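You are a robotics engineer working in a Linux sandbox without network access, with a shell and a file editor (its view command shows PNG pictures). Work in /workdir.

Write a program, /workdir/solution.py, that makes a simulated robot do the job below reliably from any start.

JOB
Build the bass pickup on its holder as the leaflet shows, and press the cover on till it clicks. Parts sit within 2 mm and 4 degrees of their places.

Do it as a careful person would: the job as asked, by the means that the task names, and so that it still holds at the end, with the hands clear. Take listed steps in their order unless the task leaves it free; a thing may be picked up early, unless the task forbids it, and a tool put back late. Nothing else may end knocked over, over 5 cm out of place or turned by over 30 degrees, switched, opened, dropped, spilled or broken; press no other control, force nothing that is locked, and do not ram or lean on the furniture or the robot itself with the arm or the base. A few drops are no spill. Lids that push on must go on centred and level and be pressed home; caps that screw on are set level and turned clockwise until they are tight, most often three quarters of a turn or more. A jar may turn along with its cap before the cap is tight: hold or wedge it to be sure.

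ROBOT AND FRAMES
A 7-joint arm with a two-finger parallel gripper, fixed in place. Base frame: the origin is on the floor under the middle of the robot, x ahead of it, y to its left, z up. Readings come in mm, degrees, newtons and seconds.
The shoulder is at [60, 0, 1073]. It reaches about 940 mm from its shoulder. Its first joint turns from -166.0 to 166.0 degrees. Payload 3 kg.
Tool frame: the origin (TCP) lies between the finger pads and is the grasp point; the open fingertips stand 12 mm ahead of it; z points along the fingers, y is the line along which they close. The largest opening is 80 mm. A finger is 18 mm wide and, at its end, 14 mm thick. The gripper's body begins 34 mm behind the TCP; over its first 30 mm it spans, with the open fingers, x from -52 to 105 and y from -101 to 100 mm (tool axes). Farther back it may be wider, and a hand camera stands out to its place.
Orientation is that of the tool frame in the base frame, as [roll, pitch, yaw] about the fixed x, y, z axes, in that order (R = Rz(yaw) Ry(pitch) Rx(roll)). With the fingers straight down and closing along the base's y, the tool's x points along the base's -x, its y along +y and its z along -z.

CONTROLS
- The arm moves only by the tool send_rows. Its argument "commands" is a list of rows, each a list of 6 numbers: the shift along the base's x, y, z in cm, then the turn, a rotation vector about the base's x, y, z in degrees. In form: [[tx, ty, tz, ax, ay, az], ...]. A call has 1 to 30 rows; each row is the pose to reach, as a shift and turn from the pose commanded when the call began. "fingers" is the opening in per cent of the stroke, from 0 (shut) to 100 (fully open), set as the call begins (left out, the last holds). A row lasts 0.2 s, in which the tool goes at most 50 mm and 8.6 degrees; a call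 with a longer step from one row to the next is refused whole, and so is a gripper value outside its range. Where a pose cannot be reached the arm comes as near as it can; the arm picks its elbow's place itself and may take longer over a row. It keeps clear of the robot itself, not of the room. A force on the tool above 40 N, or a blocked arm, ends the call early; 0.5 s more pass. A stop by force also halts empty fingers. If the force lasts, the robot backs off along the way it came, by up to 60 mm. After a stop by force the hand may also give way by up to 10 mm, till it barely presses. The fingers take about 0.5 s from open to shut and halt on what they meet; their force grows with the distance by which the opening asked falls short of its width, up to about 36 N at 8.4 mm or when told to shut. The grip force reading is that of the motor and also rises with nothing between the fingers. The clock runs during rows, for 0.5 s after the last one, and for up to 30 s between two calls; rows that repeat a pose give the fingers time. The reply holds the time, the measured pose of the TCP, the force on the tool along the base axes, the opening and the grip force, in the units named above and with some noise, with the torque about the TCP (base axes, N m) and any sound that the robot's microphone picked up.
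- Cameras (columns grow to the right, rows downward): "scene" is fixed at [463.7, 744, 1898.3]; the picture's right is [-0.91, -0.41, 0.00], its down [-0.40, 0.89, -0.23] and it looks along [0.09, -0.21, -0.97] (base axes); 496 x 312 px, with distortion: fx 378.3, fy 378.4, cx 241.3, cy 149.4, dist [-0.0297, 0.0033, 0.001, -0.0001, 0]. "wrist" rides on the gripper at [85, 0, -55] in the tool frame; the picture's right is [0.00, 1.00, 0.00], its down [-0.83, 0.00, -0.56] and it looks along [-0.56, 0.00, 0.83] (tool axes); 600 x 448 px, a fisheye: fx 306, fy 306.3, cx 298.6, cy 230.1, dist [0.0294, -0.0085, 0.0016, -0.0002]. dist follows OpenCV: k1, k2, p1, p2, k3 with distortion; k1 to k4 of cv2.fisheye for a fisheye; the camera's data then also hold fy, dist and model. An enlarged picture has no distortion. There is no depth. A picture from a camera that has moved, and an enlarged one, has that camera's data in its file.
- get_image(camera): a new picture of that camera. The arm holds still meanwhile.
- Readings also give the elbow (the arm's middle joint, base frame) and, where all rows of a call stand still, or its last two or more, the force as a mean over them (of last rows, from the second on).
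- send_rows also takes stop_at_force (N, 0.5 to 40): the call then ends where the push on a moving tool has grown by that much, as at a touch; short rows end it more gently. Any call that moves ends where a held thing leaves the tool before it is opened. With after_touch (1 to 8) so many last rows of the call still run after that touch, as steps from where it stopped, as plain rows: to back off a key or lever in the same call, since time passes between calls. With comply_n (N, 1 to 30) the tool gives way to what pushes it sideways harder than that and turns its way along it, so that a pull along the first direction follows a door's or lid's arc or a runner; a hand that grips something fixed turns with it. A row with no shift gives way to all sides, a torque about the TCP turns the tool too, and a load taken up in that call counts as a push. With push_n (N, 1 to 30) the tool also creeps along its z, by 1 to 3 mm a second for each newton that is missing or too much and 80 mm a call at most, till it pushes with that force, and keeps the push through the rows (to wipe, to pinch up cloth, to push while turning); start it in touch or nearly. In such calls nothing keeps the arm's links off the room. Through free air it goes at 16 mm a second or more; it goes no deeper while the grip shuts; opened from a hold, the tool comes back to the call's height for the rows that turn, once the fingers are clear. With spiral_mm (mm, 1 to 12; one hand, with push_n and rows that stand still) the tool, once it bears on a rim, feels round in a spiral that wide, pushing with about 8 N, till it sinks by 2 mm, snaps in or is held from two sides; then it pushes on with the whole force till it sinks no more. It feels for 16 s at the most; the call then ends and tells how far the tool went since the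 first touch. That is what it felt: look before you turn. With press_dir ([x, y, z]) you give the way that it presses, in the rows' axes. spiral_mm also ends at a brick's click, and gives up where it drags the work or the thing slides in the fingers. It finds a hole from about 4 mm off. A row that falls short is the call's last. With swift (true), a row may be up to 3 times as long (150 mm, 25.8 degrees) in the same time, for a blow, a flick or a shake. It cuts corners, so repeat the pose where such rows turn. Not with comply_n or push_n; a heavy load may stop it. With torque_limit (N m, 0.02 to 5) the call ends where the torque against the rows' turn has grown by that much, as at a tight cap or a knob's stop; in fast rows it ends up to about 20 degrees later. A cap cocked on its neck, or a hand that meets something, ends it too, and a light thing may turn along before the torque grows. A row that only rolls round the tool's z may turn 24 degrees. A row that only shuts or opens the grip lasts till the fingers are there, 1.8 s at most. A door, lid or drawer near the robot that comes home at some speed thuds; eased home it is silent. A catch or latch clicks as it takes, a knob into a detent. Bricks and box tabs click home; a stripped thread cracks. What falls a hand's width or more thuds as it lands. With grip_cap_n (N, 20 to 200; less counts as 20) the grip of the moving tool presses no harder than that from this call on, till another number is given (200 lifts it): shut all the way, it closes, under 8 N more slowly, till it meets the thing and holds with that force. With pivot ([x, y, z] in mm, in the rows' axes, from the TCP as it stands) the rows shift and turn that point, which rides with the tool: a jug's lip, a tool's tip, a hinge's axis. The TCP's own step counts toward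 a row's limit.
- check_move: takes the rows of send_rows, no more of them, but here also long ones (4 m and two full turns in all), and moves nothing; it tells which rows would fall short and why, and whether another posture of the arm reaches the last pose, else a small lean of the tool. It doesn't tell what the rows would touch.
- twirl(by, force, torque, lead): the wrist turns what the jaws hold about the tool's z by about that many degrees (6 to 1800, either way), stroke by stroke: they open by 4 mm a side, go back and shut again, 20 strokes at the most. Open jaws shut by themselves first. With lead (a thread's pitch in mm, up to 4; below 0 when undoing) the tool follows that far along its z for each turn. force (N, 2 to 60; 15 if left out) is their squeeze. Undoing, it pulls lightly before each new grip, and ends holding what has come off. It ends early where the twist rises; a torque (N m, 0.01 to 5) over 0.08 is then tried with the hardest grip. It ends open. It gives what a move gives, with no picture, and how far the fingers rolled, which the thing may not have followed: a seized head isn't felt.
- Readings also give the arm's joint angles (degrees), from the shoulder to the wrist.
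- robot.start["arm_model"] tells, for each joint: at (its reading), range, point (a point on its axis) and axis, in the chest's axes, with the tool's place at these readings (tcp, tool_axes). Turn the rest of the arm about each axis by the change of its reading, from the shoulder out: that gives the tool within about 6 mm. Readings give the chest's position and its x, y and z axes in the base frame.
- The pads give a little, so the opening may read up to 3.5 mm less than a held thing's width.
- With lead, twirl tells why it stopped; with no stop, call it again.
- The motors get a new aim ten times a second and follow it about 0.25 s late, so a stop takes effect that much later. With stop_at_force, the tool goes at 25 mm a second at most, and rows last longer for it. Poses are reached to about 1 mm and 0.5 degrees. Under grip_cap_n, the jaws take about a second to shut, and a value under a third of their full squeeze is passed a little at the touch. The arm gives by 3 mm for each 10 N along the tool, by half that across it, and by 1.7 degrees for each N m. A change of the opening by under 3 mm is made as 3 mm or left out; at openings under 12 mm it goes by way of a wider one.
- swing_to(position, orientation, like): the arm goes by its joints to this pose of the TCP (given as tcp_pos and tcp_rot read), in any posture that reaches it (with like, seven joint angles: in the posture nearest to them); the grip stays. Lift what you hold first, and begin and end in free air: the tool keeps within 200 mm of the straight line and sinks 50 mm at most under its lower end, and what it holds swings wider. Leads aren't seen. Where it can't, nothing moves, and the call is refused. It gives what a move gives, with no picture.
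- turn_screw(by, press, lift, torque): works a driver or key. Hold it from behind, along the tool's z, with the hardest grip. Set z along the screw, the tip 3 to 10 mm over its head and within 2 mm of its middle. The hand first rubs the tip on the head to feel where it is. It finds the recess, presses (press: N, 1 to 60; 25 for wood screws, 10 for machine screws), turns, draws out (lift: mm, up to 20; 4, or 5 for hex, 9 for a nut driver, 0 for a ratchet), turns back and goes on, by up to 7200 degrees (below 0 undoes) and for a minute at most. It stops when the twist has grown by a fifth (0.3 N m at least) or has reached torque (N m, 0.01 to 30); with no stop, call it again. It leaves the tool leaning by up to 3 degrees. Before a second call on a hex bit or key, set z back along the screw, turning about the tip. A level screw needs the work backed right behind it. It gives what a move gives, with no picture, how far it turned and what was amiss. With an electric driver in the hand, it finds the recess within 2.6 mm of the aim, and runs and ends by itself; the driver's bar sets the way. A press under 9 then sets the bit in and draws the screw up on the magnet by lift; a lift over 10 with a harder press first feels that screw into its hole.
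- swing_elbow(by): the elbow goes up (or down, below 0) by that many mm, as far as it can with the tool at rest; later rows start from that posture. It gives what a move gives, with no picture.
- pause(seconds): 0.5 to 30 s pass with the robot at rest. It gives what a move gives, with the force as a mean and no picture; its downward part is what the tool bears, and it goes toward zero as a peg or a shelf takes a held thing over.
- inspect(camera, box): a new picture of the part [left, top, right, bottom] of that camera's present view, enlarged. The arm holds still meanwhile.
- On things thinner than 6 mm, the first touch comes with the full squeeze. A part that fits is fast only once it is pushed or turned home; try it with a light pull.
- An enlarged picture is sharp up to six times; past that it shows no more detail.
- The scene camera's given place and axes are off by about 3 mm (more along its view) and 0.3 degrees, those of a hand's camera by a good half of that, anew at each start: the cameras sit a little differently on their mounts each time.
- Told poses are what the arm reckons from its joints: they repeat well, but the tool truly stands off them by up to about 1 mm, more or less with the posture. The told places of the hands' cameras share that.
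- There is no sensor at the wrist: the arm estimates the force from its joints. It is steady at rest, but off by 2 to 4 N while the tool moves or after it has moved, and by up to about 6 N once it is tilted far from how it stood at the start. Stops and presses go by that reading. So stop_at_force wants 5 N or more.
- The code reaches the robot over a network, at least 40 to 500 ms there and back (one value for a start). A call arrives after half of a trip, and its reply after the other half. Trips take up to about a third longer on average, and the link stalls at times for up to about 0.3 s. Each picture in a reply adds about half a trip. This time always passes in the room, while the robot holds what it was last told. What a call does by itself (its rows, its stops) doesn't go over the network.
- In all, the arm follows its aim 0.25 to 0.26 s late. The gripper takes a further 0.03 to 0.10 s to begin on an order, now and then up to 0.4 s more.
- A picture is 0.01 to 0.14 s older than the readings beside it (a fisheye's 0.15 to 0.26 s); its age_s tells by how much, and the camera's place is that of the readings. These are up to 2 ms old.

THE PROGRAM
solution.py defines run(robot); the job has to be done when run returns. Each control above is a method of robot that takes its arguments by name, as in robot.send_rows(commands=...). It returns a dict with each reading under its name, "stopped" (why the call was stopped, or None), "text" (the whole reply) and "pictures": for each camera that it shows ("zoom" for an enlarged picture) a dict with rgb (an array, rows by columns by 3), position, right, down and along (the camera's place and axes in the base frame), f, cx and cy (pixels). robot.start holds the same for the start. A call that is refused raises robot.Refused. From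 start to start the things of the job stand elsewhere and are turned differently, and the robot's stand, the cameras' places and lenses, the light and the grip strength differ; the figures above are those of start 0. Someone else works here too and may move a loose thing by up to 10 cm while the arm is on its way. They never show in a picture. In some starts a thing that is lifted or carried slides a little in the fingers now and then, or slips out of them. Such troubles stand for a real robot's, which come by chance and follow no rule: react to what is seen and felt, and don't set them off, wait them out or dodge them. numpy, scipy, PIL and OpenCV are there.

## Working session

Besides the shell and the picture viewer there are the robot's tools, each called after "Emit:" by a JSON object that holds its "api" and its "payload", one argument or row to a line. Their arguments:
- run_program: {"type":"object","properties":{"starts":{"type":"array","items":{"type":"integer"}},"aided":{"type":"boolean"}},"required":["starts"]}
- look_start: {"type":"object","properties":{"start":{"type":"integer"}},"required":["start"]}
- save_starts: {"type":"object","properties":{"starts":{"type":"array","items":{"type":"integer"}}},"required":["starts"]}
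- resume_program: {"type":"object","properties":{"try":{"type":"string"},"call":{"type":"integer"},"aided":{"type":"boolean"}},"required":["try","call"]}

Start 0 reads:
time_s: 0.0
tcp_pos: [359.9, 124.2, 1200.6]
tcp_rot: [-180.0, 0.0, -179.9]
force: [0.0, 0.0, 0.0]
ft_torque: [0.0, 0.0, 0.0]
grip_width: 79.9
grip_force: 0.1
joint angles: [15.9, -42.8, 4.6, 138.0, 3.2, 84.8, 18.9]
elbow: [-90.3, -36.0, 1360.9]
chest position: [-0.1, 0.0, 1072.9]
chest axes: [[1.0, 0.0, 0.0], [0.0, 1.0, 0.0], [0.0, 0.0, 1.0]]
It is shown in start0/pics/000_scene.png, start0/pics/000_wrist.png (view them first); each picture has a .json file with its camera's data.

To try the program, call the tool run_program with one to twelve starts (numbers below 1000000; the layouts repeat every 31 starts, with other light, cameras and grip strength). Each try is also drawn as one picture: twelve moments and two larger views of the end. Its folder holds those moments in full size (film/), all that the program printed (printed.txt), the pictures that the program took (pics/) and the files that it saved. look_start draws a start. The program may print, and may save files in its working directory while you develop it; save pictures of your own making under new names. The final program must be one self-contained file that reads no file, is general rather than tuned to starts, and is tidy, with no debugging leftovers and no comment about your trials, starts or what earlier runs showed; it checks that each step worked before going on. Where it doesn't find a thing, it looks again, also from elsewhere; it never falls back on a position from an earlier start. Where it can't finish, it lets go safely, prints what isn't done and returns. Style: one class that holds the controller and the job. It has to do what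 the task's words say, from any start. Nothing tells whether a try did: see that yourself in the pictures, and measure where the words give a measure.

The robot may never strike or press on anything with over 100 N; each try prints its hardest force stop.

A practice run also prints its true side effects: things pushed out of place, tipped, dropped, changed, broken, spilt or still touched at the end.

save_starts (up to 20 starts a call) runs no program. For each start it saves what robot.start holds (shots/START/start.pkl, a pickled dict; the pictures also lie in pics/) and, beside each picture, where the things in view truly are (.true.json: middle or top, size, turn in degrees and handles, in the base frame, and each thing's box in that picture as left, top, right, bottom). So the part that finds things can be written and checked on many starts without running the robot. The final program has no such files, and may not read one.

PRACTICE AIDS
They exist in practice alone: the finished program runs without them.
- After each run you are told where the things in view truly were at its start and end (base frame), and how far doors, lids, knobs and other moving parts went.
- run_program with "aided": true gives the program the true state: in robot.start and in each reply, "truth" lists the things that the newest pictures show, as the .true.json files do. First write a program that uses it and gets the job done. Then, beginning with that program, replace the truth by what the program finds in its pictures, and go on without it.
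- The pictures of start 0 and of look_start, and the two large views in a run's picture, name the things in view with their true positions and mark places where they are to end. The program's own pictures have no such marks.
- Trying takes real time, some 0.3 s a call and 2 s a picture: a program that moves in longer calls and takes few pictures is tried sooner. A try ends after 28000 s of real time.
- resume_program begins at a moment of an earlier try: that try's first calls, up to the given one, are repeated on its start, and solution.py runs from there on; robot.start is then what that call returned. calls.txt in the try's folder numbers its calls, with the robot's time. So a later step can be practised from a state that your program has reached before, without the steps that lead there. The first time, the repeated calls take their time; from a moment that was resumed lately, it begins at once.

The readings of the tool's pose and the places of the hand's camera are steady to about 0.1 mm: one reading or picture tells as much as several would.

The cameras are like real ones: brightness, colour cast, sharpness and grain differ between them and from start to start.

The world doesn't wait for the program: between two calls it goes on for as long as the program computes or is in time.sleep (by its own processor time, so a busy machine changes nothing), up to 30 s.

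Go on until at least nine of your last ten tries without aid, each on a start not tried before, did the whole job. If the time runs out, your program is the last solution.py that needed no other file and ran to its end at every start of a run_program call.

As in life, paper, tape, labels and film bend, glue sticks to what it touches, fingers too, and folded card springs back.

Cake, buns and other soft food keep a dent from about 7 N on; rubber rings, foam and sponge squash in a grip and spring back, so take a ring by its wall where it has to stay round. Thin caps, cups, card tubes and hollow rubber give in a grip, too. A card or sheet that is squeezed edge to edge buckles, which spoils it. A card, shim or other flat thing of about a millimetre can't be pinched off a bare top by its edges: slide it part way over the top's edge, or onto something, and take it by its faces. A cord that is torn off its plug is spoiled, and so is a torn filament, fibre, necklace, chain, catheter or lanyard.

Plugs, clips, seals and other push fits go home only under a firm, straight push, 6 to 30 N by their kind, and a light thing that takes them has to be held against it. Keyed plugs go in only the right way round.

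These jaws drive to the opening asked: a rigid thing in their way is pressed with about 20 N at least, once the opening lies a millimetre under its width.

```bash
cd /workdir; ls -laR . | head -50; cat start0/pics/*.json; nproc; python3 -c "import cv2, scipy, numpy; print(cv2.__version__, scipy.__version__, numpy.__version__)"
```

```text
.:
total 16
drwxr-xr-x  4 agent agent 4096 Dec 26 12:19 .
drwxr-xr-x 22 root  root  4096 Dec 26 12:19 ..
drwxr-xr-x  2 agent agent 4096 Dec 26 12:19 pics
drwxr-xr-x  3 agent agent 4096 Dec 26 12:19 start0

./pics:
total 8
drwxr-xr-x 2 agent agent 4096 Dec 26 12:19 .
drwxr-xr-x 4 agent agent 4096 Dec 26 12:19 ..

./start0:
total 12
drwxr-xr-x 3 agent agent 4096 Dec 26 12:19 .
drwxr-xr-x 4 agent agent 4096 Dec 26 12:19 ..
drwxr-xr-x 2 agent agent 4096 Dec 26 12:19 pics

./start0/pics:
total 644
drwxr-xr-x 2 agent agent   4096 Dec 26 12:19 .
drwxr-xr-x 3 agent agent   4096 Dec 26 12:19 ..
-rw-r--r-- 1 agent agent    274 Jan  1  1970 000_scene.json
-rw-r--r-- 1 agent agent 272562 Jan  1  1970 000_scene.png
-rw-r--r-- 1 agent agent    270 Jan  1  1970 000_wrist.json
-rw-r--r-- 1 agent agent 366759 Jan  1  1970 000_wrist.png
{"position": [463.7, 744.0, 1898.3], "right": [-0.9108, -0.4128, 0.0], "down": [-0.4018, 0.8866, -0.229], "along": [0.0945, -0.2086, -0.9734], "f": 378.3, "cx": 241.3, "cy": 149.4, "fy": 378.4, "dist": [-0.0297, 0.0033, 0.001, -0.0001, 0], "model": "radial", "age_s": 0.061}{"position": [275.1, 123.4, 1255.7], "right": [0.0003, 1.0, 0.0008], "down": [0.8271, -0.0007, 0.5621], "along": [0.5621, 0.0005, -0.8271], "f": 306.0, "cx": 298.6, "cy": 230.1, "fy": 306.3, "dist": [0.0294, -0.0085, 0.0016, -0.0002], "model": "fisheye", "age_s": 0.206}2
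4.12.0 1.16.1 2.3.5
```

View /workdir/start0/pics/000_scene.png

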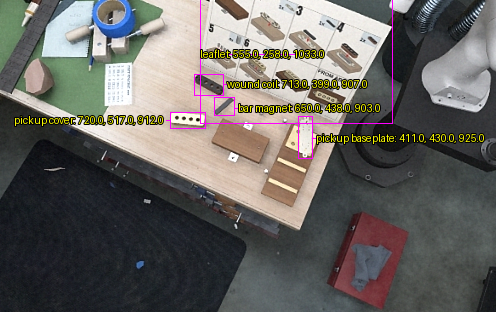

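View /workdir/start0/pics/000_wrist.png

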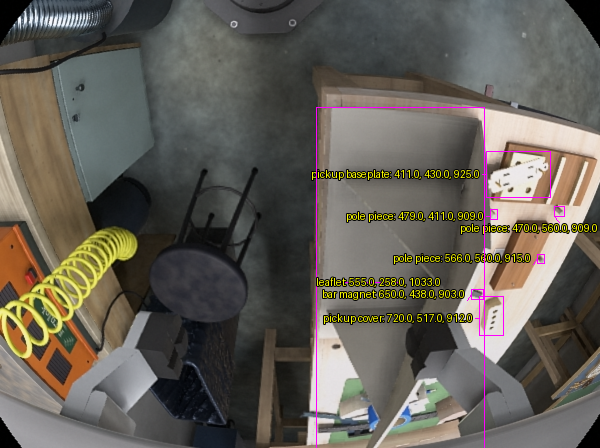

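Emit:
{"api": "save_starts", "payload": {
  "starts": [0,1,2,3,4,5,6,7,8,9,10,11,12,13,14,15,16,17,18,19]
}}

```text
shots/0: start.pkl, pics/000_scene.true.json, pics/000_wrist.true.json
shots/1: start.pkl, pics/000_scene.true.json, pics/000_wrist.true.json
shots/2: start.pkl, pics/000_scene.true.json, pics/000_wrist.true.json
shots/3: start.pkl, pics/000_scene.true.json, pics/000_wrist.true.json
shots/4: start.pkl, pics/000_scene.true.json, pics/000_wrist.true.json
shots/5: start.pkl, pics/000_scene.true.json, pics/000_wrist.true.json
shots/6: start.pkl, pics/000_scene.true.json, pics/000_wrist.true.json
shots/7: start.pkl, pics/000_scene.true.json, pics/000_wrist.true.json
shots/8: start.pkl, pics/000_scene.true.json, pics/000_wrist.true.json
shots/9: start.pkl, pics/000_scene.true.json, pics/000_wrist.true.json
shots/10: start.pkl, pics/000_scene.true.json, pics/000_wrist.true.json
shots/11: start.pkl, pics/000_scene.true.json, pics/000_wrist.true.json
shots/12: start.pkl, pics/000_scene.true.json, pics/000_wrist.true.json
shots/13: start.pkl, 
shots/14: start.pkl, pics/000_scene.true.json, pics/000_wrist.true.json
shots/15: start.pkl, pics/000_scene.true.json, pics/000_wrist.true.json
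shots/16: start.pkl, pics/000_scene.true.json, pics/000_wrist.true.json
shots/17: start.pkl, pics/000_scene.true.json, pics/000_wrist.true.json
shots/18: start.pkl, pics/000_scene.true.json, pics/000_wrist.true.json
shots/19: start.pkl, pics/000_scene.true.json, pics/000_wrist.true.json
```

Emit:
{"api": "look_start", "payload": {
  "start": 1
}}

```text
time_s: 0.0
tcp_pos: [382.2, -194.0, 1241.1]
tcp_rot: [180.0, 0.0, -180.0]
force: [0.0, 0.0, 0.0]
ft_torque: [0.0, 0.0, 0.0]
grip_width: 80.2
grip_force: 0.1
joint angles: [-24.5, -32.5, -4.7, 125.1, -2.5, 87.3, -28.4]
elbow: [-34.1, 35.0, 1383.9]
chest position: [-0.2, 0.0, 1072.9]
chest axes: [[1.0, 0.0, 0.0], [0.0, 1.0, 0.0], [0.0, 0.0, 1.0]]
pictures: runs/002_start1/pics/000_scene.png, runs/002_start1/pics/000_wrist.png
```

```bash
cd /workdir; ls -R shots/0 shots/13 runs; cat shots/0/pics/*.true.json; echo; python3 -c "
import pickle
d=pickle.load(open('shots/0/start.pkl','rb'))
for k,v in d.items():
    if k=='pictures':
        for c,p in v.items(): print(c,{a:(b if a!='rgb' else b.shape) for a,b in p.items()})
    else: print(k,v)
"
```

```text
runs:
002_start1

runs/002_start1:
pics

runs/002_start1/pics:
000_scene.json
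000_scene.png
000_wrist.json
000_wrist.png

shots/0:
pics
start.pkl

shots/0/pics:
000_scene.json
000_scene.png
000_scene.true.json
000_wrist.json
000_wrist.png
000_wrist.true.json

shots/13:
pics
start.pkl

shots/13/pics:
000_scene.json
000_scene.png
000_wrist.json
000_wrist.png
{"time_s": 0.0, "things": [{"name": "pickup baseplate", "centre": [411.0, 430.0, 925.0], "size": [116.0, 33.0, 16.0], "yaw": -70.0, "tilt": 0, "foot_top_z": [917.0, 933.0], "box": [298, 116, 312, 158]}, {"name": "bar magnet", "centre": [650.0, 438.0, 903.0], "size": [64.0, 12.0, 6.0], "yaw": -113.0, "tilt": 0, "foot_top_z": [900.0, 906.0], "box": [214, 97, 234, 115]}, {"name": "wound coil", "centre": [713.0, 399.0, 907.0], "size": [86.0, 25.0, 14.0], "yaw": -5.0, "tilt": 0, "foot_top_z": [900.0, 914.0], "box": [194, 74, 223, 95]}, {"name": "pole piece", "centre": [566.0, 560.0, 915.0], "size": [10.0, 10.0, 19.0], "yaw": -12.0, "tilt": 0, "foot_top_z": [906.0, 925.0]}, {"name": "pole piece", "centre": [479.0, 411.0, 909.0], "size": [10.0, 10.0, 19.0], "yaw": 117.0, "tilt": 0, "foot_top_z": [900.0, 919.0]}, {"name": "pole piece", "centre": [470.0, 560.0, 909.0], "size": [10.0, 10.0, 19.0], "yaw": -60.0, "tilt": 0, "foot_top_z": [900.0, 919.0]}, {"name": "pickup cover", "centre": [720.0, 517.0, 912.0], "size": [92.0, 31.0, 23.0], "yaw": 18.0, "tilt": 0, "foot_top_z": [900.0, 923.0], "box": [170, 112, 205, 128]}, {"name": "leaflet", "centre": [555.0, 258.0, 1033.0], "size": [420.0, 193.0, 265.0], "yaw": 180.0, "tilt": 0, "foot_top_z": [900.0, 1165.0], "box": [200, -17, 392, 123]}]}{"time_s": 0.0, "things": [{"name": "pickup baseplate", "centre": [411.0, 430.0, 925.0], "size": [116.0, 33.0, 16.0], "yaw": -70.0, "tilt": 0, "foot_top_z": [917.0, 933.0], "box": [486, 151, 550, 197]}, {"name": "bar magnet",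 "centre": [650.0, 438.0, 903.0], "size": [64.0, 12.0, 6.0], "yaw": -113.0, "tilt": 0, "foot_top_z": [900.0, 906.0], "box": [471, 289, 483, 299]}, {"name": "wound coil", "centre": [713.0, 399.0, 907.0], "size": [86.0, 25.0, 14.0], "yaw": -5.0, "tilt": 0, "foot_top_z": [900.0, 914.0]}, {"name": "pole piece", "centre": [566.0, 560.0, 915.0], "size": [10.0, 10.0, 19.0], "yaw": -12.0, "tilt": 0, "foot_top_z": [906.0, 925.0], "box": [537, 254, 544, 263]}, {"name": "pole piece", "centre": [479.0, 411.0, 909.0], "size": [10.0, 10.0, 19.0], "yaw": 117.0, "tilt": 0, "foot_top_z": [900.0, 919.0], "box": [490, 209, 497, 219]}, {"name": "pole piece", "centre": [470.0, 560.0, 909.0], "size": [10.0, 10.0, 19.0], "yaw": -60.0, "tilt": 0, "foot_top_z": [900.0, 919.0], "box": [554, 206, 564, 216]}, {"name": "pickup cover", "centre": [720.0, 517.0, 912.0], "size": [92.0, 31.0, 23.0], "yaw": 18.0, "tilt": 0, "foot_top_z": [900.0, 923.0], "box": [479, 296, 503, 335]}, {"name": "leaflet", "centre": [555.0, 258.0, 1033.0], "size": [420.0, 193.0, 265.0], "yaw": 180.0, "tilt": 0, "foot_top_z": [900.0, 1165.0], "box": [316, 107, 484, 455]}]}
stopped None
text time_s: 0.0
tcp_pos: [359.9, 124.2, 1200.6]
tcp_rot: [-180.0, 0.0, -179.9]
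force: [0.0, 0.0, 0.0]
ft_torque: [0.0, 0.0, 0.0]
grip_width: 79.9
grip_force: 0.1
joint angles: [15.9, -42.8, 4.6, 138.0, 3.2, 84.8, 18.9]
elbow: [-90.3, -36.0, 1360.9]
chest position: [-0.1, 0.0, 1072.9]
chest axes: [[1.0, 0.0, 0.0], [0.0, 1.0, 0.0], [0.0, 0.0, 1.0]]
time_s 0.0
tcp_pos [359.9, 124.2, 1200.6]
tcp_rot [-180.0, 0.0, -179.9]
force [0.0, 0.0, 0.0]
ft_torque [0.0, 0.0, 0.0]
grip_width 79.9
grip_force 0.1
joint angles [15.9, -42.8, 4.6, 138.0, 3.2, 84.8, 18.9]
elbow [-90.3, -36.0, 1360.9]
chest position [-0.1, 0.0, 1072.9]
chest axes [[1.0, 0.0, 0.0], [0.0, 1.0, 0.0], [0.0, 0.0, 1.0]]
scene {'position': array([ 463.7,  744. , 1898.3]), 'right': array([-0.9108, -0.4128,  0.    ]), 'down': array([-0.4018,  0.8866, -0.229 ]), 'along': array([ 0.0945, -0.2086, -0.9734]), 'f': 378.3, 'cx': 241.3, 'cy': 149.4, 'fy': 378.4, 'dist': array([-0.0297,  0.0033,  0.001 , -0.0001,  0.    ]), 'model': 'radial', 'age_s': 0.061, 'rgb': (312, 496, 3)}
wrist {'position': array([ 275.1,  123.4, 1255.7]), 'right': array([3.e-04, 1.e+00, 8.e-04]), 'down': array([ 8.271e-01, -7.000e-04,  5.621e-01]), 'along': array([ 5.621e-01,  5.000e-04, -8.271e-01]), 'f': 306.0, 'cx': 298.6, 'cy': 230.1, 'fy': 306.3, 'dist': array([ 0.0294, -0.0085,  0.0016, -0.0002]), 'model': 'fisheye', 'age_s': 0.206, 'rgb': (448, 600, 3)}
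arm_model {'at': [15.91, -42.84, 4.63, 138.0, 3.17, 84.76, 18.94], 'range': [[-164.0, 164.0], [-99.0, 99.0], [-164.0, 164.0], [6.0, 174.0], [-164.0, 164.0], [-33.0, 179.0], [-209.0, 119.0]], 'point': [[60.0, 0.0, 0.0], [60.0, 0.0, 0.0], [-146.6, -58.9, 231.7], [-90.5, -36.0, 287.6], [276.7, 95.4, 334.5], [276.7, 95.4, 334.5], [359.8, 124.1, 227.5]], 'axis': [[0.0, 0.0, 1.0], [-0.2742, 0.9617, 0.0], [-0.6539, -0.1864, 0.7332], [-0.3303, 0.9423, -0.0549], [0.9414, 0.3246, -0.0914], [-0.326, 0.9454, 0.0001], [-0.0002, 0.0, -1.0]], 'slides': [False, False, False, False, False, False, False], 'tcp': [359.8, 124.1, 127.5], 'tool_axes': [[-1.0, -0.0014, 0.0002], [-0.0014, 1.0, 0.0], [-0.0002, 0.0, -1.0]]}
```

View /workdir/runs/002_start1/pics/000_scene.png

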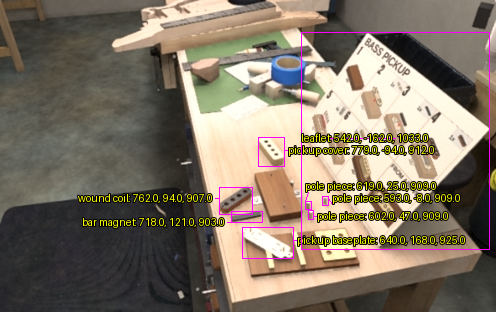

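View /workdir/runs/002_start1/pics/000_wrist.png

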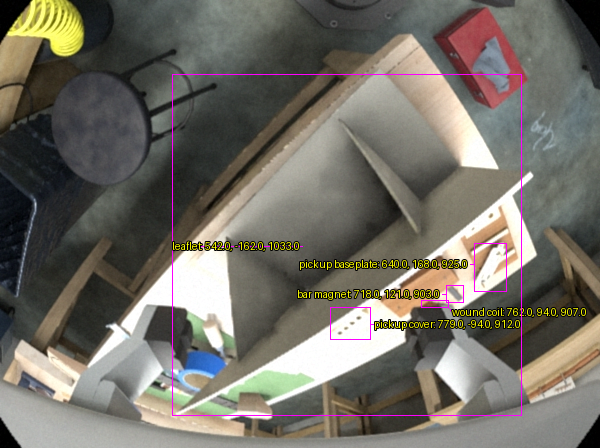

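```bash
cd /workdir; mkdir -p tmp; cat > tmp/mont.py <<'E'
import pickle,json,cv2,numpy as np,os,sys
for cam in ['scene','wrist']:
  for g in range(2):
    ims=[]
    for s in range(g*10,g*10+10):
        d=pickle.load(open(f'shots/{s}/start.pkl','rb'))
        im=d['pictures'][cam]['rgb'][:,:,::-1].copy()
        im=cv2.resize(im,(496,312)) if cam=='scene' else cv2.resize(im,(496,370))
        cv2.putText(im,str(s),(5,25),0,0.9,(0,255,255),2)
        ims.append(im)
    ims+= [ims[0]*0]*2
    cv2.imwrite(f'tmp/m_{cam}{g}.png',np.vstack([np.hstack(ims[i*3:i*3+3]) for i in range(4)]))
for s in range(20):
    d=pickle.load(open(f'shots/{s}/start.pkl','rb'))
    p=d['pictures']['scene']
    print(s,d['tcp_pos'],d['tcp_rot'],d['chest position'],p['position'],p['along'],p['f'],p['rgb'].shape,d['pictures']['wrist']['rgb'].shape,d['pictures']['wrist']['f'])
    T={}
    for c in ['scene','wrist']:
        f=f'shots/{s}/pics/000_{c}.true.json'
        if os.path.exists(f):
            for t in json.load(open(f))['things']:
                T[(t['name'],tuple(t['centre']))]=t
    for t in T.values(): print('    ',t['name'],t['centre'],t['size'],t['yaw'],t['tilt'])
E
python3 tmp/mont.py
```

```text
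0 [359.9, 124.2, 1200.6] [-180.0, 0.0, -179.9] [-0.1, 0.0, 1072.9] [ 463.7  744.  1898.3] [ 0.0945 -0.2086 -0.9734] 378.3 (312, 496, 3) (448, 600, 3) 306.0
     pickup baseplate [411.0, 430.0, 925.0] [116.0, 33.0, 16.0] -70.0 0
     bar magnet [650.0, 438.0, 903.0] [64.0, 12.0, 6.0] -113.0 0
     wound coil [713.0, 399.0, 907.0] [86.0, 25.0, 14.0] -5.0 0
     pole piece [566.0, 560.0, 915.0] [10.0, 10.0, 19.0] -12.0 0
     pole piece [479.0, 411.0, 909.0] [10.0, 10.0, 19.0] 117.0 0
     pole piece [470.0, 560.0, 909.0] [10.0, 10.0, 19.0] -60.0 0
     pickup cover [720.0, 517.0, 912.0] [92.0, 31.0, 23.0] 18.0 0
     leaflet [555.0, 258.0, 1033.0] [420.0, 193.0, 265.0] 180.0 0
1 [382.2, -194.0, 1241.1] [180.0, 0.0, -180.0] [-0.2, 0.0, 1072.9] [ 392.3  648.4 1568.7] [ 0.4278 -0.6606 -0.617 ] 417.5 (312, 496, 3) (448, 600, 3) 306.0
     pickup baseplate [640.0, 168.0, 925.0] [116.0, 33.0, 16.0] -4.0 0
     bar magnet [718.0, 121.0, 903.0] [64.0, 12.0, 6.0] 47.0 0
     wound coil [762.0, 94.0, 907.0] [86.0, 25.0, 14.0] -104.0 0
     pole piece [593.0, -8.0, 909.0] [10.0, 10.0, 19.0] -99.0 0
     pole piece [602.0, 47.0, 909.0] [10.0, 10.0, 19.0] 61.0 0
     pole piece [619.0, 25.0, 909.0] [10.0, 10.0, 19.0] 66.0 0
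     pickup cover [779.0, -94.0, 912.0] [92.0, 31.0, 23.0] 146.0 0
     leaflet [542.0, -162.0, 1033.0] [420.0, 193.0, 265.0] 138.0 0
2 [348.8, 322.0, 1246.6] [-179.9, 0.0, 180.0] [0.1, -0.0, 1072.8] [ 375.1  746.  1836.9] [ 0.1445 -0.2565 -0.9557] 367.1 (312, 496, 3) (448, 600, 3) 306.0
     pickup baseplate [460.0, 558.0, 920.0] [116.0, 33.0, 16.0] 162.0 3
     bar magnet [499.0, 375.0, 903.0] [64.0, 12.0, 6.0] -131.0 0
     wound coil [515.0, 569.0, 907.0] [86.0, 25.0, 14.0] -73.0 0
     pole piece [665.0, 516.0, 909.0] [10.0, 10.0, 19.0] 55.0 0
     pole piece [580.0, 534.0, 909.0] [10.0, 10.0, 19.0] 158.0 0
     pole piece [378.0, 442.0, 918.0] [10.0, 10.0, 19.0] 156.0 0
     pole piece [377.0, 335.0, 909.0] [10.0, 10.0, 19.0] -69.0 0
     pickup cover [665.0, 423.0, 912.0] [92.0, 31.0, 23.0] -90.0 0
     leaflet [501.0, 209.0, 1033.0] [420.0, 193.0, 265.0] -178.0 0
     pickup parts board [377.0, 471.0, 908.0] [90.0, 210.0, 17.0] 171.0 0
3 [270.9, 280.5, 1202.5] [-179.9, -0.1, 180.0] [0.0, 0.1, 1072.9] [ 505.1  747.3 1884.5] [-0.0122 -0.2291 -0.9733] 387.0 (312, 496, 3) (448, 600, 3) 306.0
     pickup baseplate [311.0, 563.0, 919.0] [116.0, 33.0, 16.0] 24.0 13
     bar magnet [492.0, 537.0, 903.0] [64.0, 12.0, 6.0] -176.0 0
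     wound coil [622.0, 491.0, 907.0] [86.0, 25.0, 14.0] -22.0 0
     pole piece [616.0, 403.0, 909.0] [10.0, 10.0, 19.0] -10.0 0
     pole piece [558.0, 438.0, 909.0] [10.0, 10.0, 19.0] -63.0 0
     pole piece [413.0, 328.0, 909.0] [10.0, 10.0, 19.0] 110.0 0
     pole piece [472.0, 343.0, 909.0] [10.0, 10.0, 19.0] 115.0 0
     pickup cover [723.0, 366.0, 912.0] [92.0, 31.0, 23.0] 172.0 0
     leaflet [455.0, 208.0, 1033.0] [420.0, 193.0, 265.0] 180.0 0
     pickup parts board [326.0, 468.0, 908.0] [90.0, 210.0, 17.0] -174.0 0
4 [66.9, 437.9, 1205.5] [-179.9, 0.0, -180.0] [0.1, 0.2, 1072.8] [ 215.4  781.5 1893. ] [ 0.3679 -0.3416 -0.8648] 417.5 (312, 496, 3) (448, 600, 3) 306.0
     pickup baseplate [566.0, 381.0, 911.0] [116.0, 33.0, 16.0] 145.0 3
     bar magnet [589.0, 539.0, 903.0] [64.0, 12.0, 6.0] -176.0 0
     wound coil [764.0, 367.0, 907.0] [86.0, 25.0, 14.0] -97.0 0
     pole piece [374.0, 475.0, 918.0] [10.0, 10.0, 19.0] 96.0 0
     pole piece [472.0, 414.0, 909.0] [10.0, 10.0, 19.0] -9.0 0
     pole piece [355.0, 531.0, 918.0] [10.0, 10.0, 19.0] -108.0 0
     pickup cover [728.0, 459.0, 912.0] [92.0, 31.0, 23.0] -161.0 0
     pickup parts board [372.0, 427.0, 908.0] [90.0, 210.0, 17.0] 177.0 0
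5 [382.2, 123.9, 1163.3] [-180.0, 0.0, 180.0] [0.2, 0.2, 1072.9] [1024.5  775.7 1574.1] [-0.7134 -0.2638 -0.6492] 412.8 (312, 496, 3) (448, 600, 3) 306.0
     pickup baseplate [298.0, 472.0, 908.0] [116.0, 33.0, 16.0] -46.0 0
     bar magnet [203.0, 567.0, 920.0] [64.0, 12.0, 6.0] 138.0 0
     wound coil [617.0, 458.0, 907.0] [86.0, 25.0, 14.0] 143.0 0
     pole piece [442.0, 513.0, 909.0] [10.0, 10.0, 19.0] 172.0 0
     pole piece [411.0, 429.0, 909.0] [10.0, 10.0, 19.0] 146.0 0
     pole piece [485.0, 569.0, 909.0] [10.0, 10.0, 19.0] -21.0 0
     pole piece [410.0, 613.0, 909.0] [10.0, 10.0, 19.0] 126.0 0
     pickup cover [592.0, 556.0, 912.0] [92.0, 31.0, 23.0] -34.0 0
     leaflet [351.0, 301.0, 1033.0] [420.0, 193.0, 265.0] 180.0 0
6 [395.2, 159.4, 1247.8] [180.0, 0.0, 179.9] [0.0, 0.2, 1073.0] [1044.6  955.8 1583.3] [-0.7022 -0.3745 -0.6055] 379.5 (312, 496, 3) (448, 600, 3) 306.0
     pickup baseplate [280.0, 672.0, 925.0] [116.0, 33.0, 16.0] -83.0 0
     bar magnet [507.0, 542.0, 903.0] [64.0, 12.0, 6.0] 144.0 0
     wound coil [618.0, 542.0, 907.0] [86.0, 25.0, 14.0] 142.0 0
     pole piece [374.0, 706.0, 909.0] [10.0, 10.0, 19.0] -65.0 0
     pole piece [412.0, 687.0, 905.0] [10.0, 10.0, 19.0] 1.0 90
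     pole piece [361.0, 555.0, 909.0] [10.0, 10.0, 19.0] -153.0 0
     pickup cover [600.0, 690.0, 912.0] [92.0, 31.0, 23.0] 138.0 0
     leaflet [405.0, 358.0, 1033.0] [420.0, 193.0, 265.0] 180.0 0
7 [464.2, 32.9, 1246.6] [-180.0, 0.0, 179.9] [-0.2, -0.1, 1073.0] [ 387.1  695.1 1907.9] [ 0.1193 -0.2062 -0.9712] 417.5 (312, 496, 3) (448, 600, 3) 306.0
     pickup baseplate [649.0, 469.0, 922.0] [116.0, 33.0, 16.0] 80.0 0
     bar magnet [407.0, 533.0, 903.0] [64.0, 12.0, 6.0] -123.0 0
     wound coil [626.0, 453.0, 907.0] [86.0, 25.0, 14.0] -132.0 0
     pole piece [291.0, 438.0, 918.0] [10.0, 10.0, 19.0] -19.0 0
     pole piece [548.0, 563.0, 909.0] [10.0, 10.0, 19.0] 162.0 0
     pole piece [395.0, 331.0, 909.0] [10.0, 10.0, 19.0] 3.0 0
     pickup cover [500.0, 360.0, 912.0] [92.0, 31.0, 23.0] 167.0 0
     leaflet [455.0, 208.0, 1033.0] [420.0, 193.0, 265.0] 180.0 0
8 [212.1, 484.5, 1235.8] [-180.0, 0.0, 180.0] [0.1, 0.1, 1073.0] [ 258.3  893.2 1809.3] [ 0.2455 -0.3015 -0.9213] 376.1 (312, 496, 3) (448, 600, 3) 306.0
     pickup baseplate [377.0, 672.0, 913.0] [116.0, 33.0, 16.0] -30.0 19
     bar magnet [284.0, 597.0, 920.0] [64.0, 12.0, 6.0] -90.0 0
     wound coil [556.0, 663.0, 907.0] [86.0, 25.0, 14.0] 18.0 0
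     pole piece [296.0, 536.0, 918.0] [10.0, 10.0, 19.0] 114.0 0
     pole piece [293.0, 443.0, 909.0] [10.0, 10.0, 19.0] -145.0 0
     pole piece [382.0, 543.0, 905.0] [10.0, 10.0, 19.0] 91.0 90
     pole piece [338.0, 545.0, 918.0] [10.0, 10.0, 19.0] 16.0 0
     pickup cover [640.0, 491.0, 912.0] [92.0, 31.0, 23.0] -22.0 0
     pickup parts board [315.0, 562.0, 908.0] [90.0, 210.0, 17.0] -180.0 0
     leaflet [458.0, 310.0, 1033.0] [420.0, 193.0, 265.0] 180.0 0
9 [374.2, 33.3, 1164.7] [-180.0, -0.1, -180.0] [-0.1, -0.0, 1073.0] [ 604.8  718.6 1882.7] [-0.2013 -0.2455 -0.9483] 417.5 (312, 496, 3) (448, 600, 3) 306.0
     pickup baseplate [361.0, 528.0, 917.0] [116.0, 33.0, 16.0] 72.0 13
     bar magnet [409.0, 358.0, 903.0] [64.0, 12.0, 6.0] 9.0 0
     wound coil [545.0, 363.0, 907.0] [86.0, 25.0, 14.0] -29.0 0
     pole piece [621.0, 401.0, 909.0] [10.0, 10.0, 19.0] 53.0 0
     pole piece [594.0, 347.0, 909.0] [10.0, 10.0, 19.0] 178.0 0
     pickup cover [692.0, 413.0, 912.0] [92.0, 31.0, 23.0] -122.0 0
     leaflet [455.0, 208.0, 1033.0] [420.0, 193.0, 265.0] 180.0 0
10 [250.1, 501.0, 1172.5] [180.0, 0.0, 180.0] [-0.1, -0.1, 1072.9] [ 155.8  268.2 1814.1] [ 0.3762  0.099  -0.9212] 417.5 (312, 496, 3) (448, 600, 3) 306.0
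     pickup baseplate [571.0, 236.0, 908.0] [116.0, 33.0, 16.0] -168.0 0
     bar magnet [415.0, 173.0, 919.0] [64.0, 12.0, 6.0] 52.0 18
     wound coil [476.0, 572.0, 907.0] [86.0, 25.0, 14.0] 87.0 0
     pole piece [579.0, 370.0, 909.0] [10.0, 10.0, 19.0] -158.0 0
     pole piece [605.0, 335.0, 909.0] [10.0, 10.0, 19.0] -73.0 0
     pole piece [490.0, 484.0, 909.0] [10.0, 10.0, 19.0] -7.0 0
     pole piece [568.0, 340.0, 909.0] [10.0, 10.0, 19.0] -104.0 0
     pickup cover [402.0, 343.0, 912.0] [92.0, 31.0, 23.0] 72.0 0
     fret spacing card [499.0, 698.0, 902.0] [127.0, 76.0, 0.0] -152.0 0Traceback (most recent call last):
  File "/workdir/tmp/mont.py", line 23, in <module>
    for t in T.values(): print('    ',t['name'],t['centre'],t['size'],t['yaw'],t['tilt'])
                                                            ~^^^^^^^^
KeyError: 'size'
```

View /workdir/tmp/m_scene0.png

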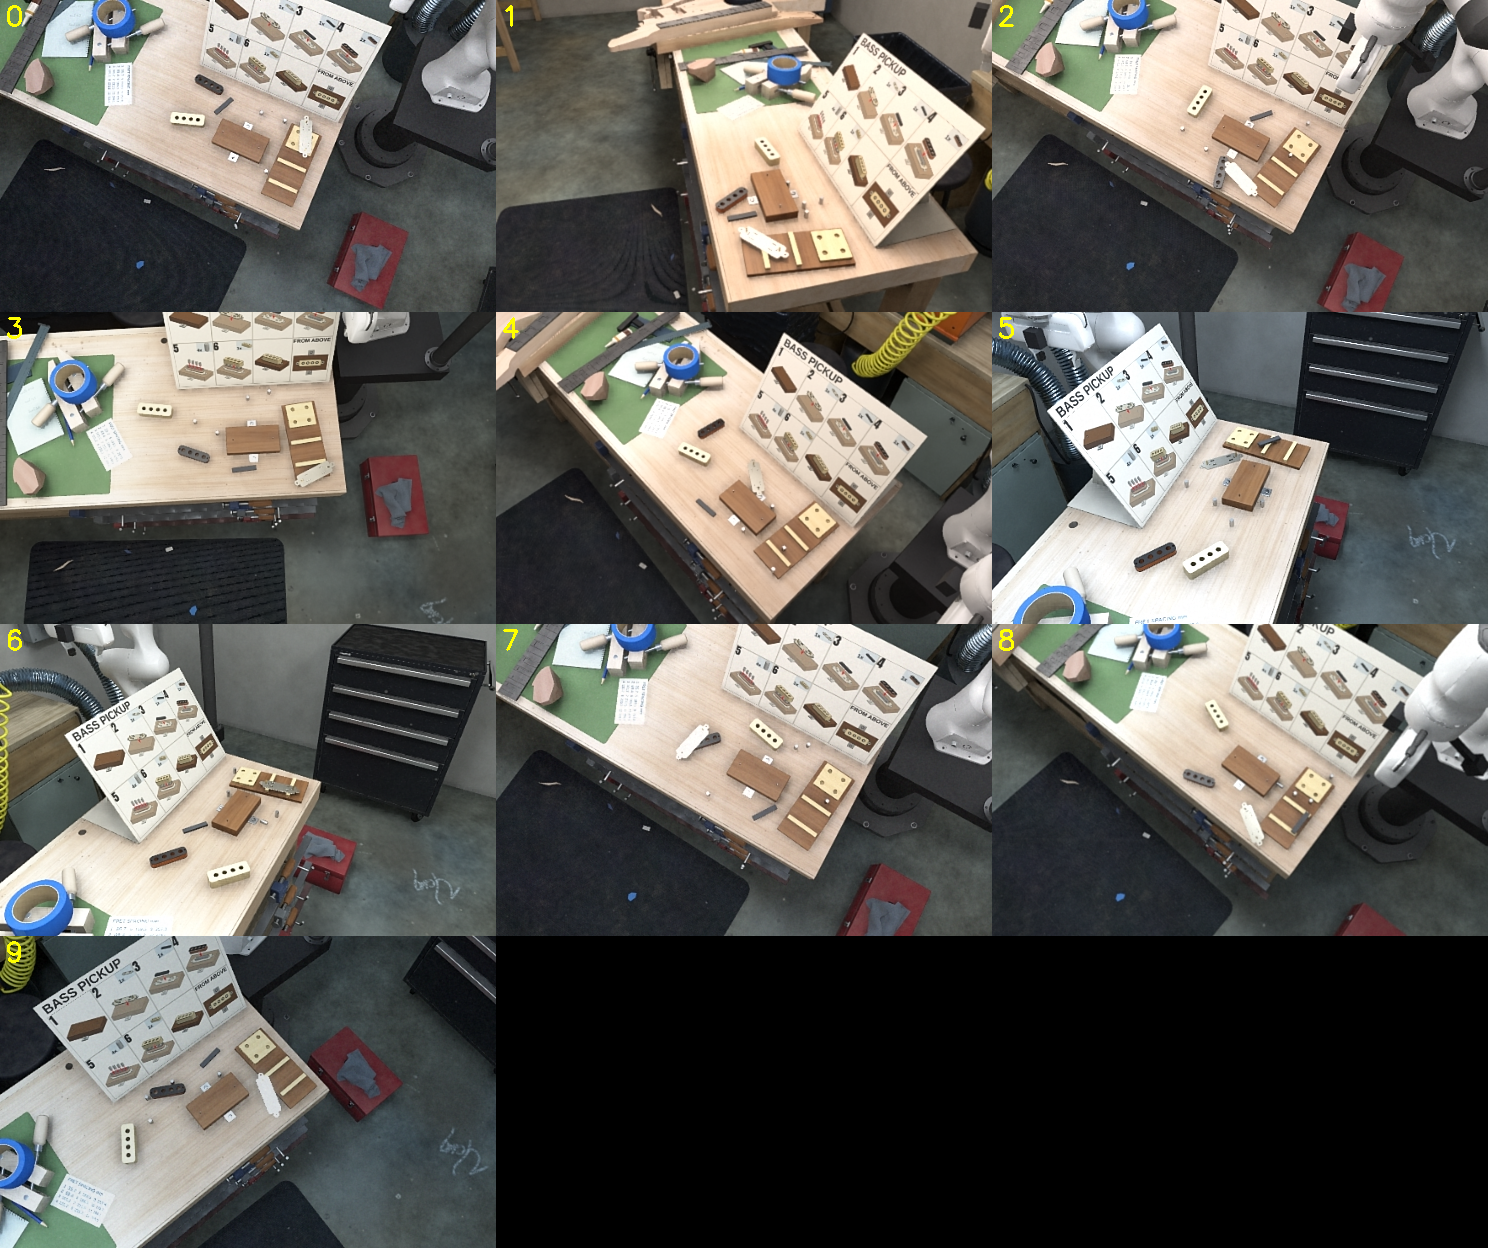

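View /workdir/tmp/m_scene1.png

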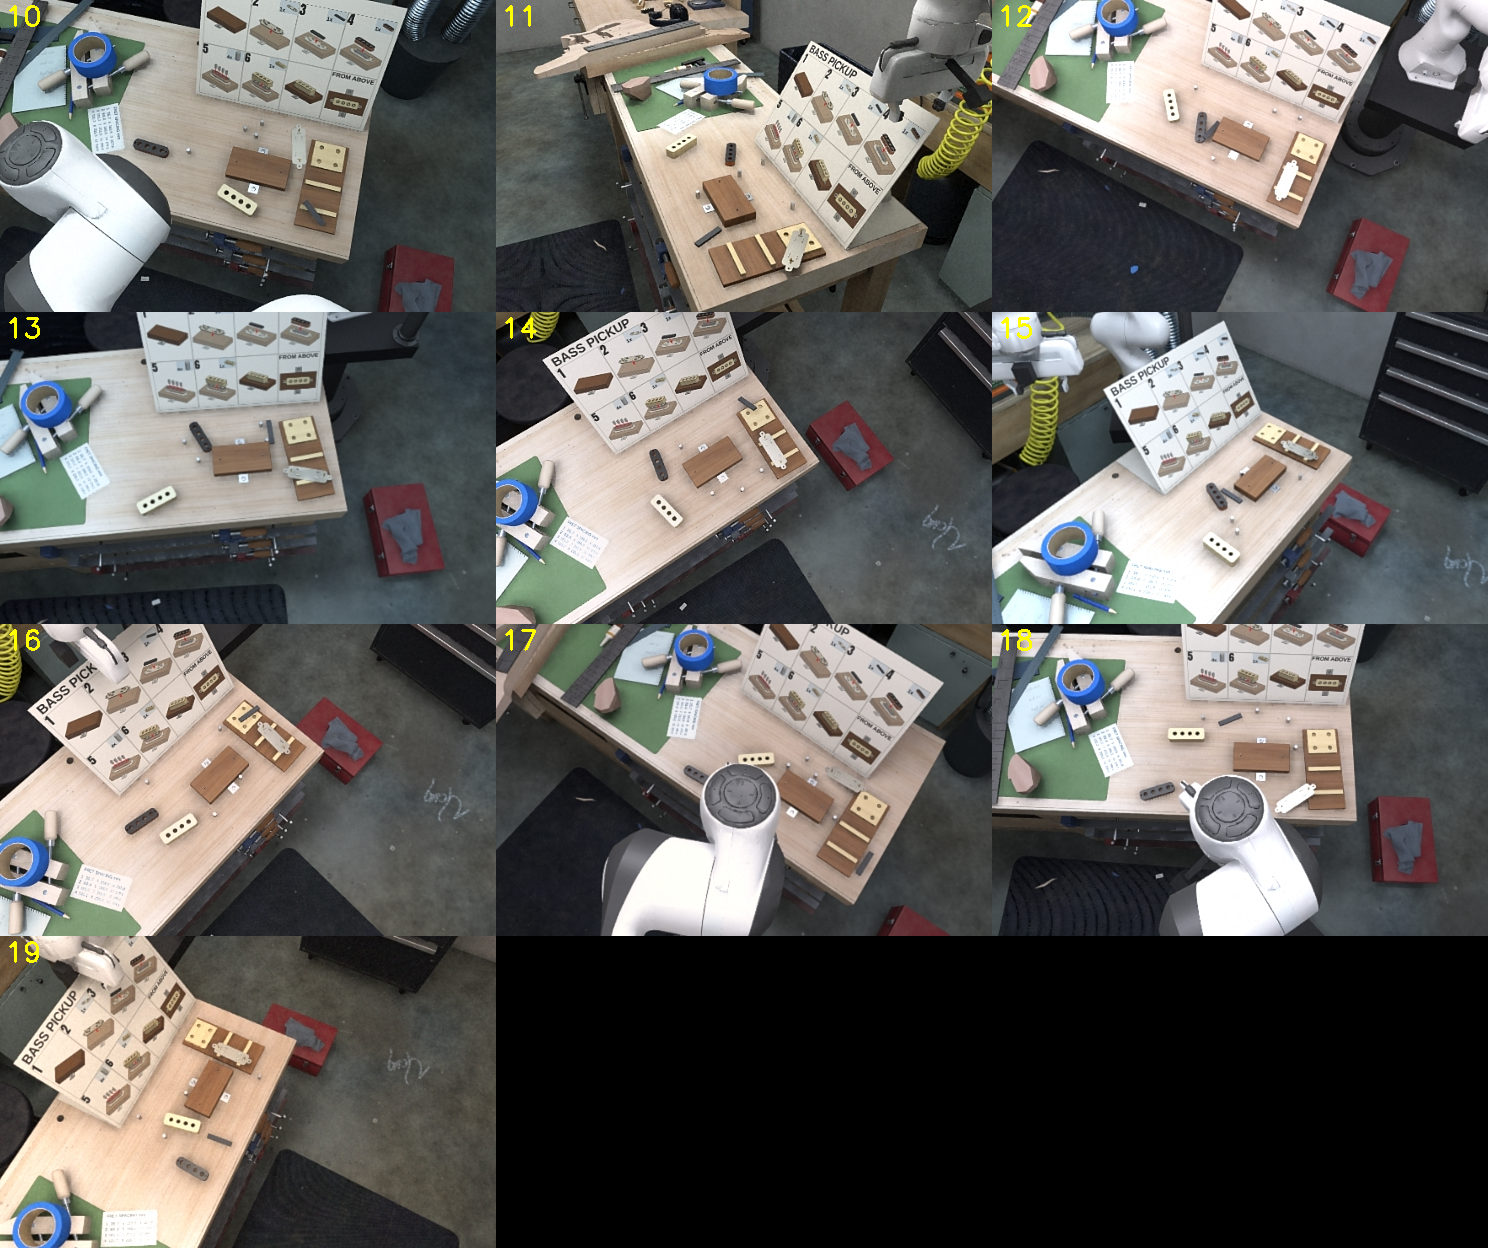

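Emit:
{"api": "save_starts", "payload": {
  "starts": [20,21,22,23,24,25,26,27,28,29,30,31,32,33,34,35,36,37,38,44]
}}

```text
shots/20: start.pkl, pics/000_scene.true.json, pics/000_wrist.true.json
shots/21: start.pkl, pics/000_scene.true.json, pics/000_wrist.true.json
shots/22: start.pkl, pics/000_scene.true.json, pics/000_wrist.true.json
shots/23: start.pkl, pics/000_scene.true.json, pics/000_wrist.true.json
shots/24: start.pkl, pics/000_scene.true.json, pics/000_wrist.true.json
shots/25: start.pkl, pics/000_scene.true.json, pics/000_wrist.true.json
shots/26: start.pkl, pics/000_scene.true.json, pics/000_wrist.true.json
shots/27: start.pkl, pics/000_scene.true.json, pics/000_wrist.true.json
shots/28: start.pkl, pics/000_scene.true.json, pics/000_wrist.true.json
shots/29: start.pkl, pics/000_scene.true.json, pics/000_wrist.true.json
shots/30: start.pkl, pics/000_scene.true.json, pics/000_wrist.true.json
shots/31: start.pkl, pics/000_scene.true.json, pics/000_wrist.true.json
shots/32: start.pkl, pics/000_scene.true.json, pics/000_wrist.true.json
shots/33: start.pkl, pics/000_scene.true.json, pics/000_wrist.true.json
shots/34: start.pkl, pics/000_scene.true.json, pics/000_wrist.true.json
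shots/35: start.pkl, pics/000_scene.true.json, pics/000_wrist.true.json
shots/36: start.pkl, pics/000_scene.true.json, pics/000_wrist.true.json
shots/37: start.pkl, pics/000_scene.true.json, pics/000_wrist.true.json
shots/38: start.pkl, pics/000_scene.true.json, pics/000_wrist.true.json
shots/44: start.pkl, 
```

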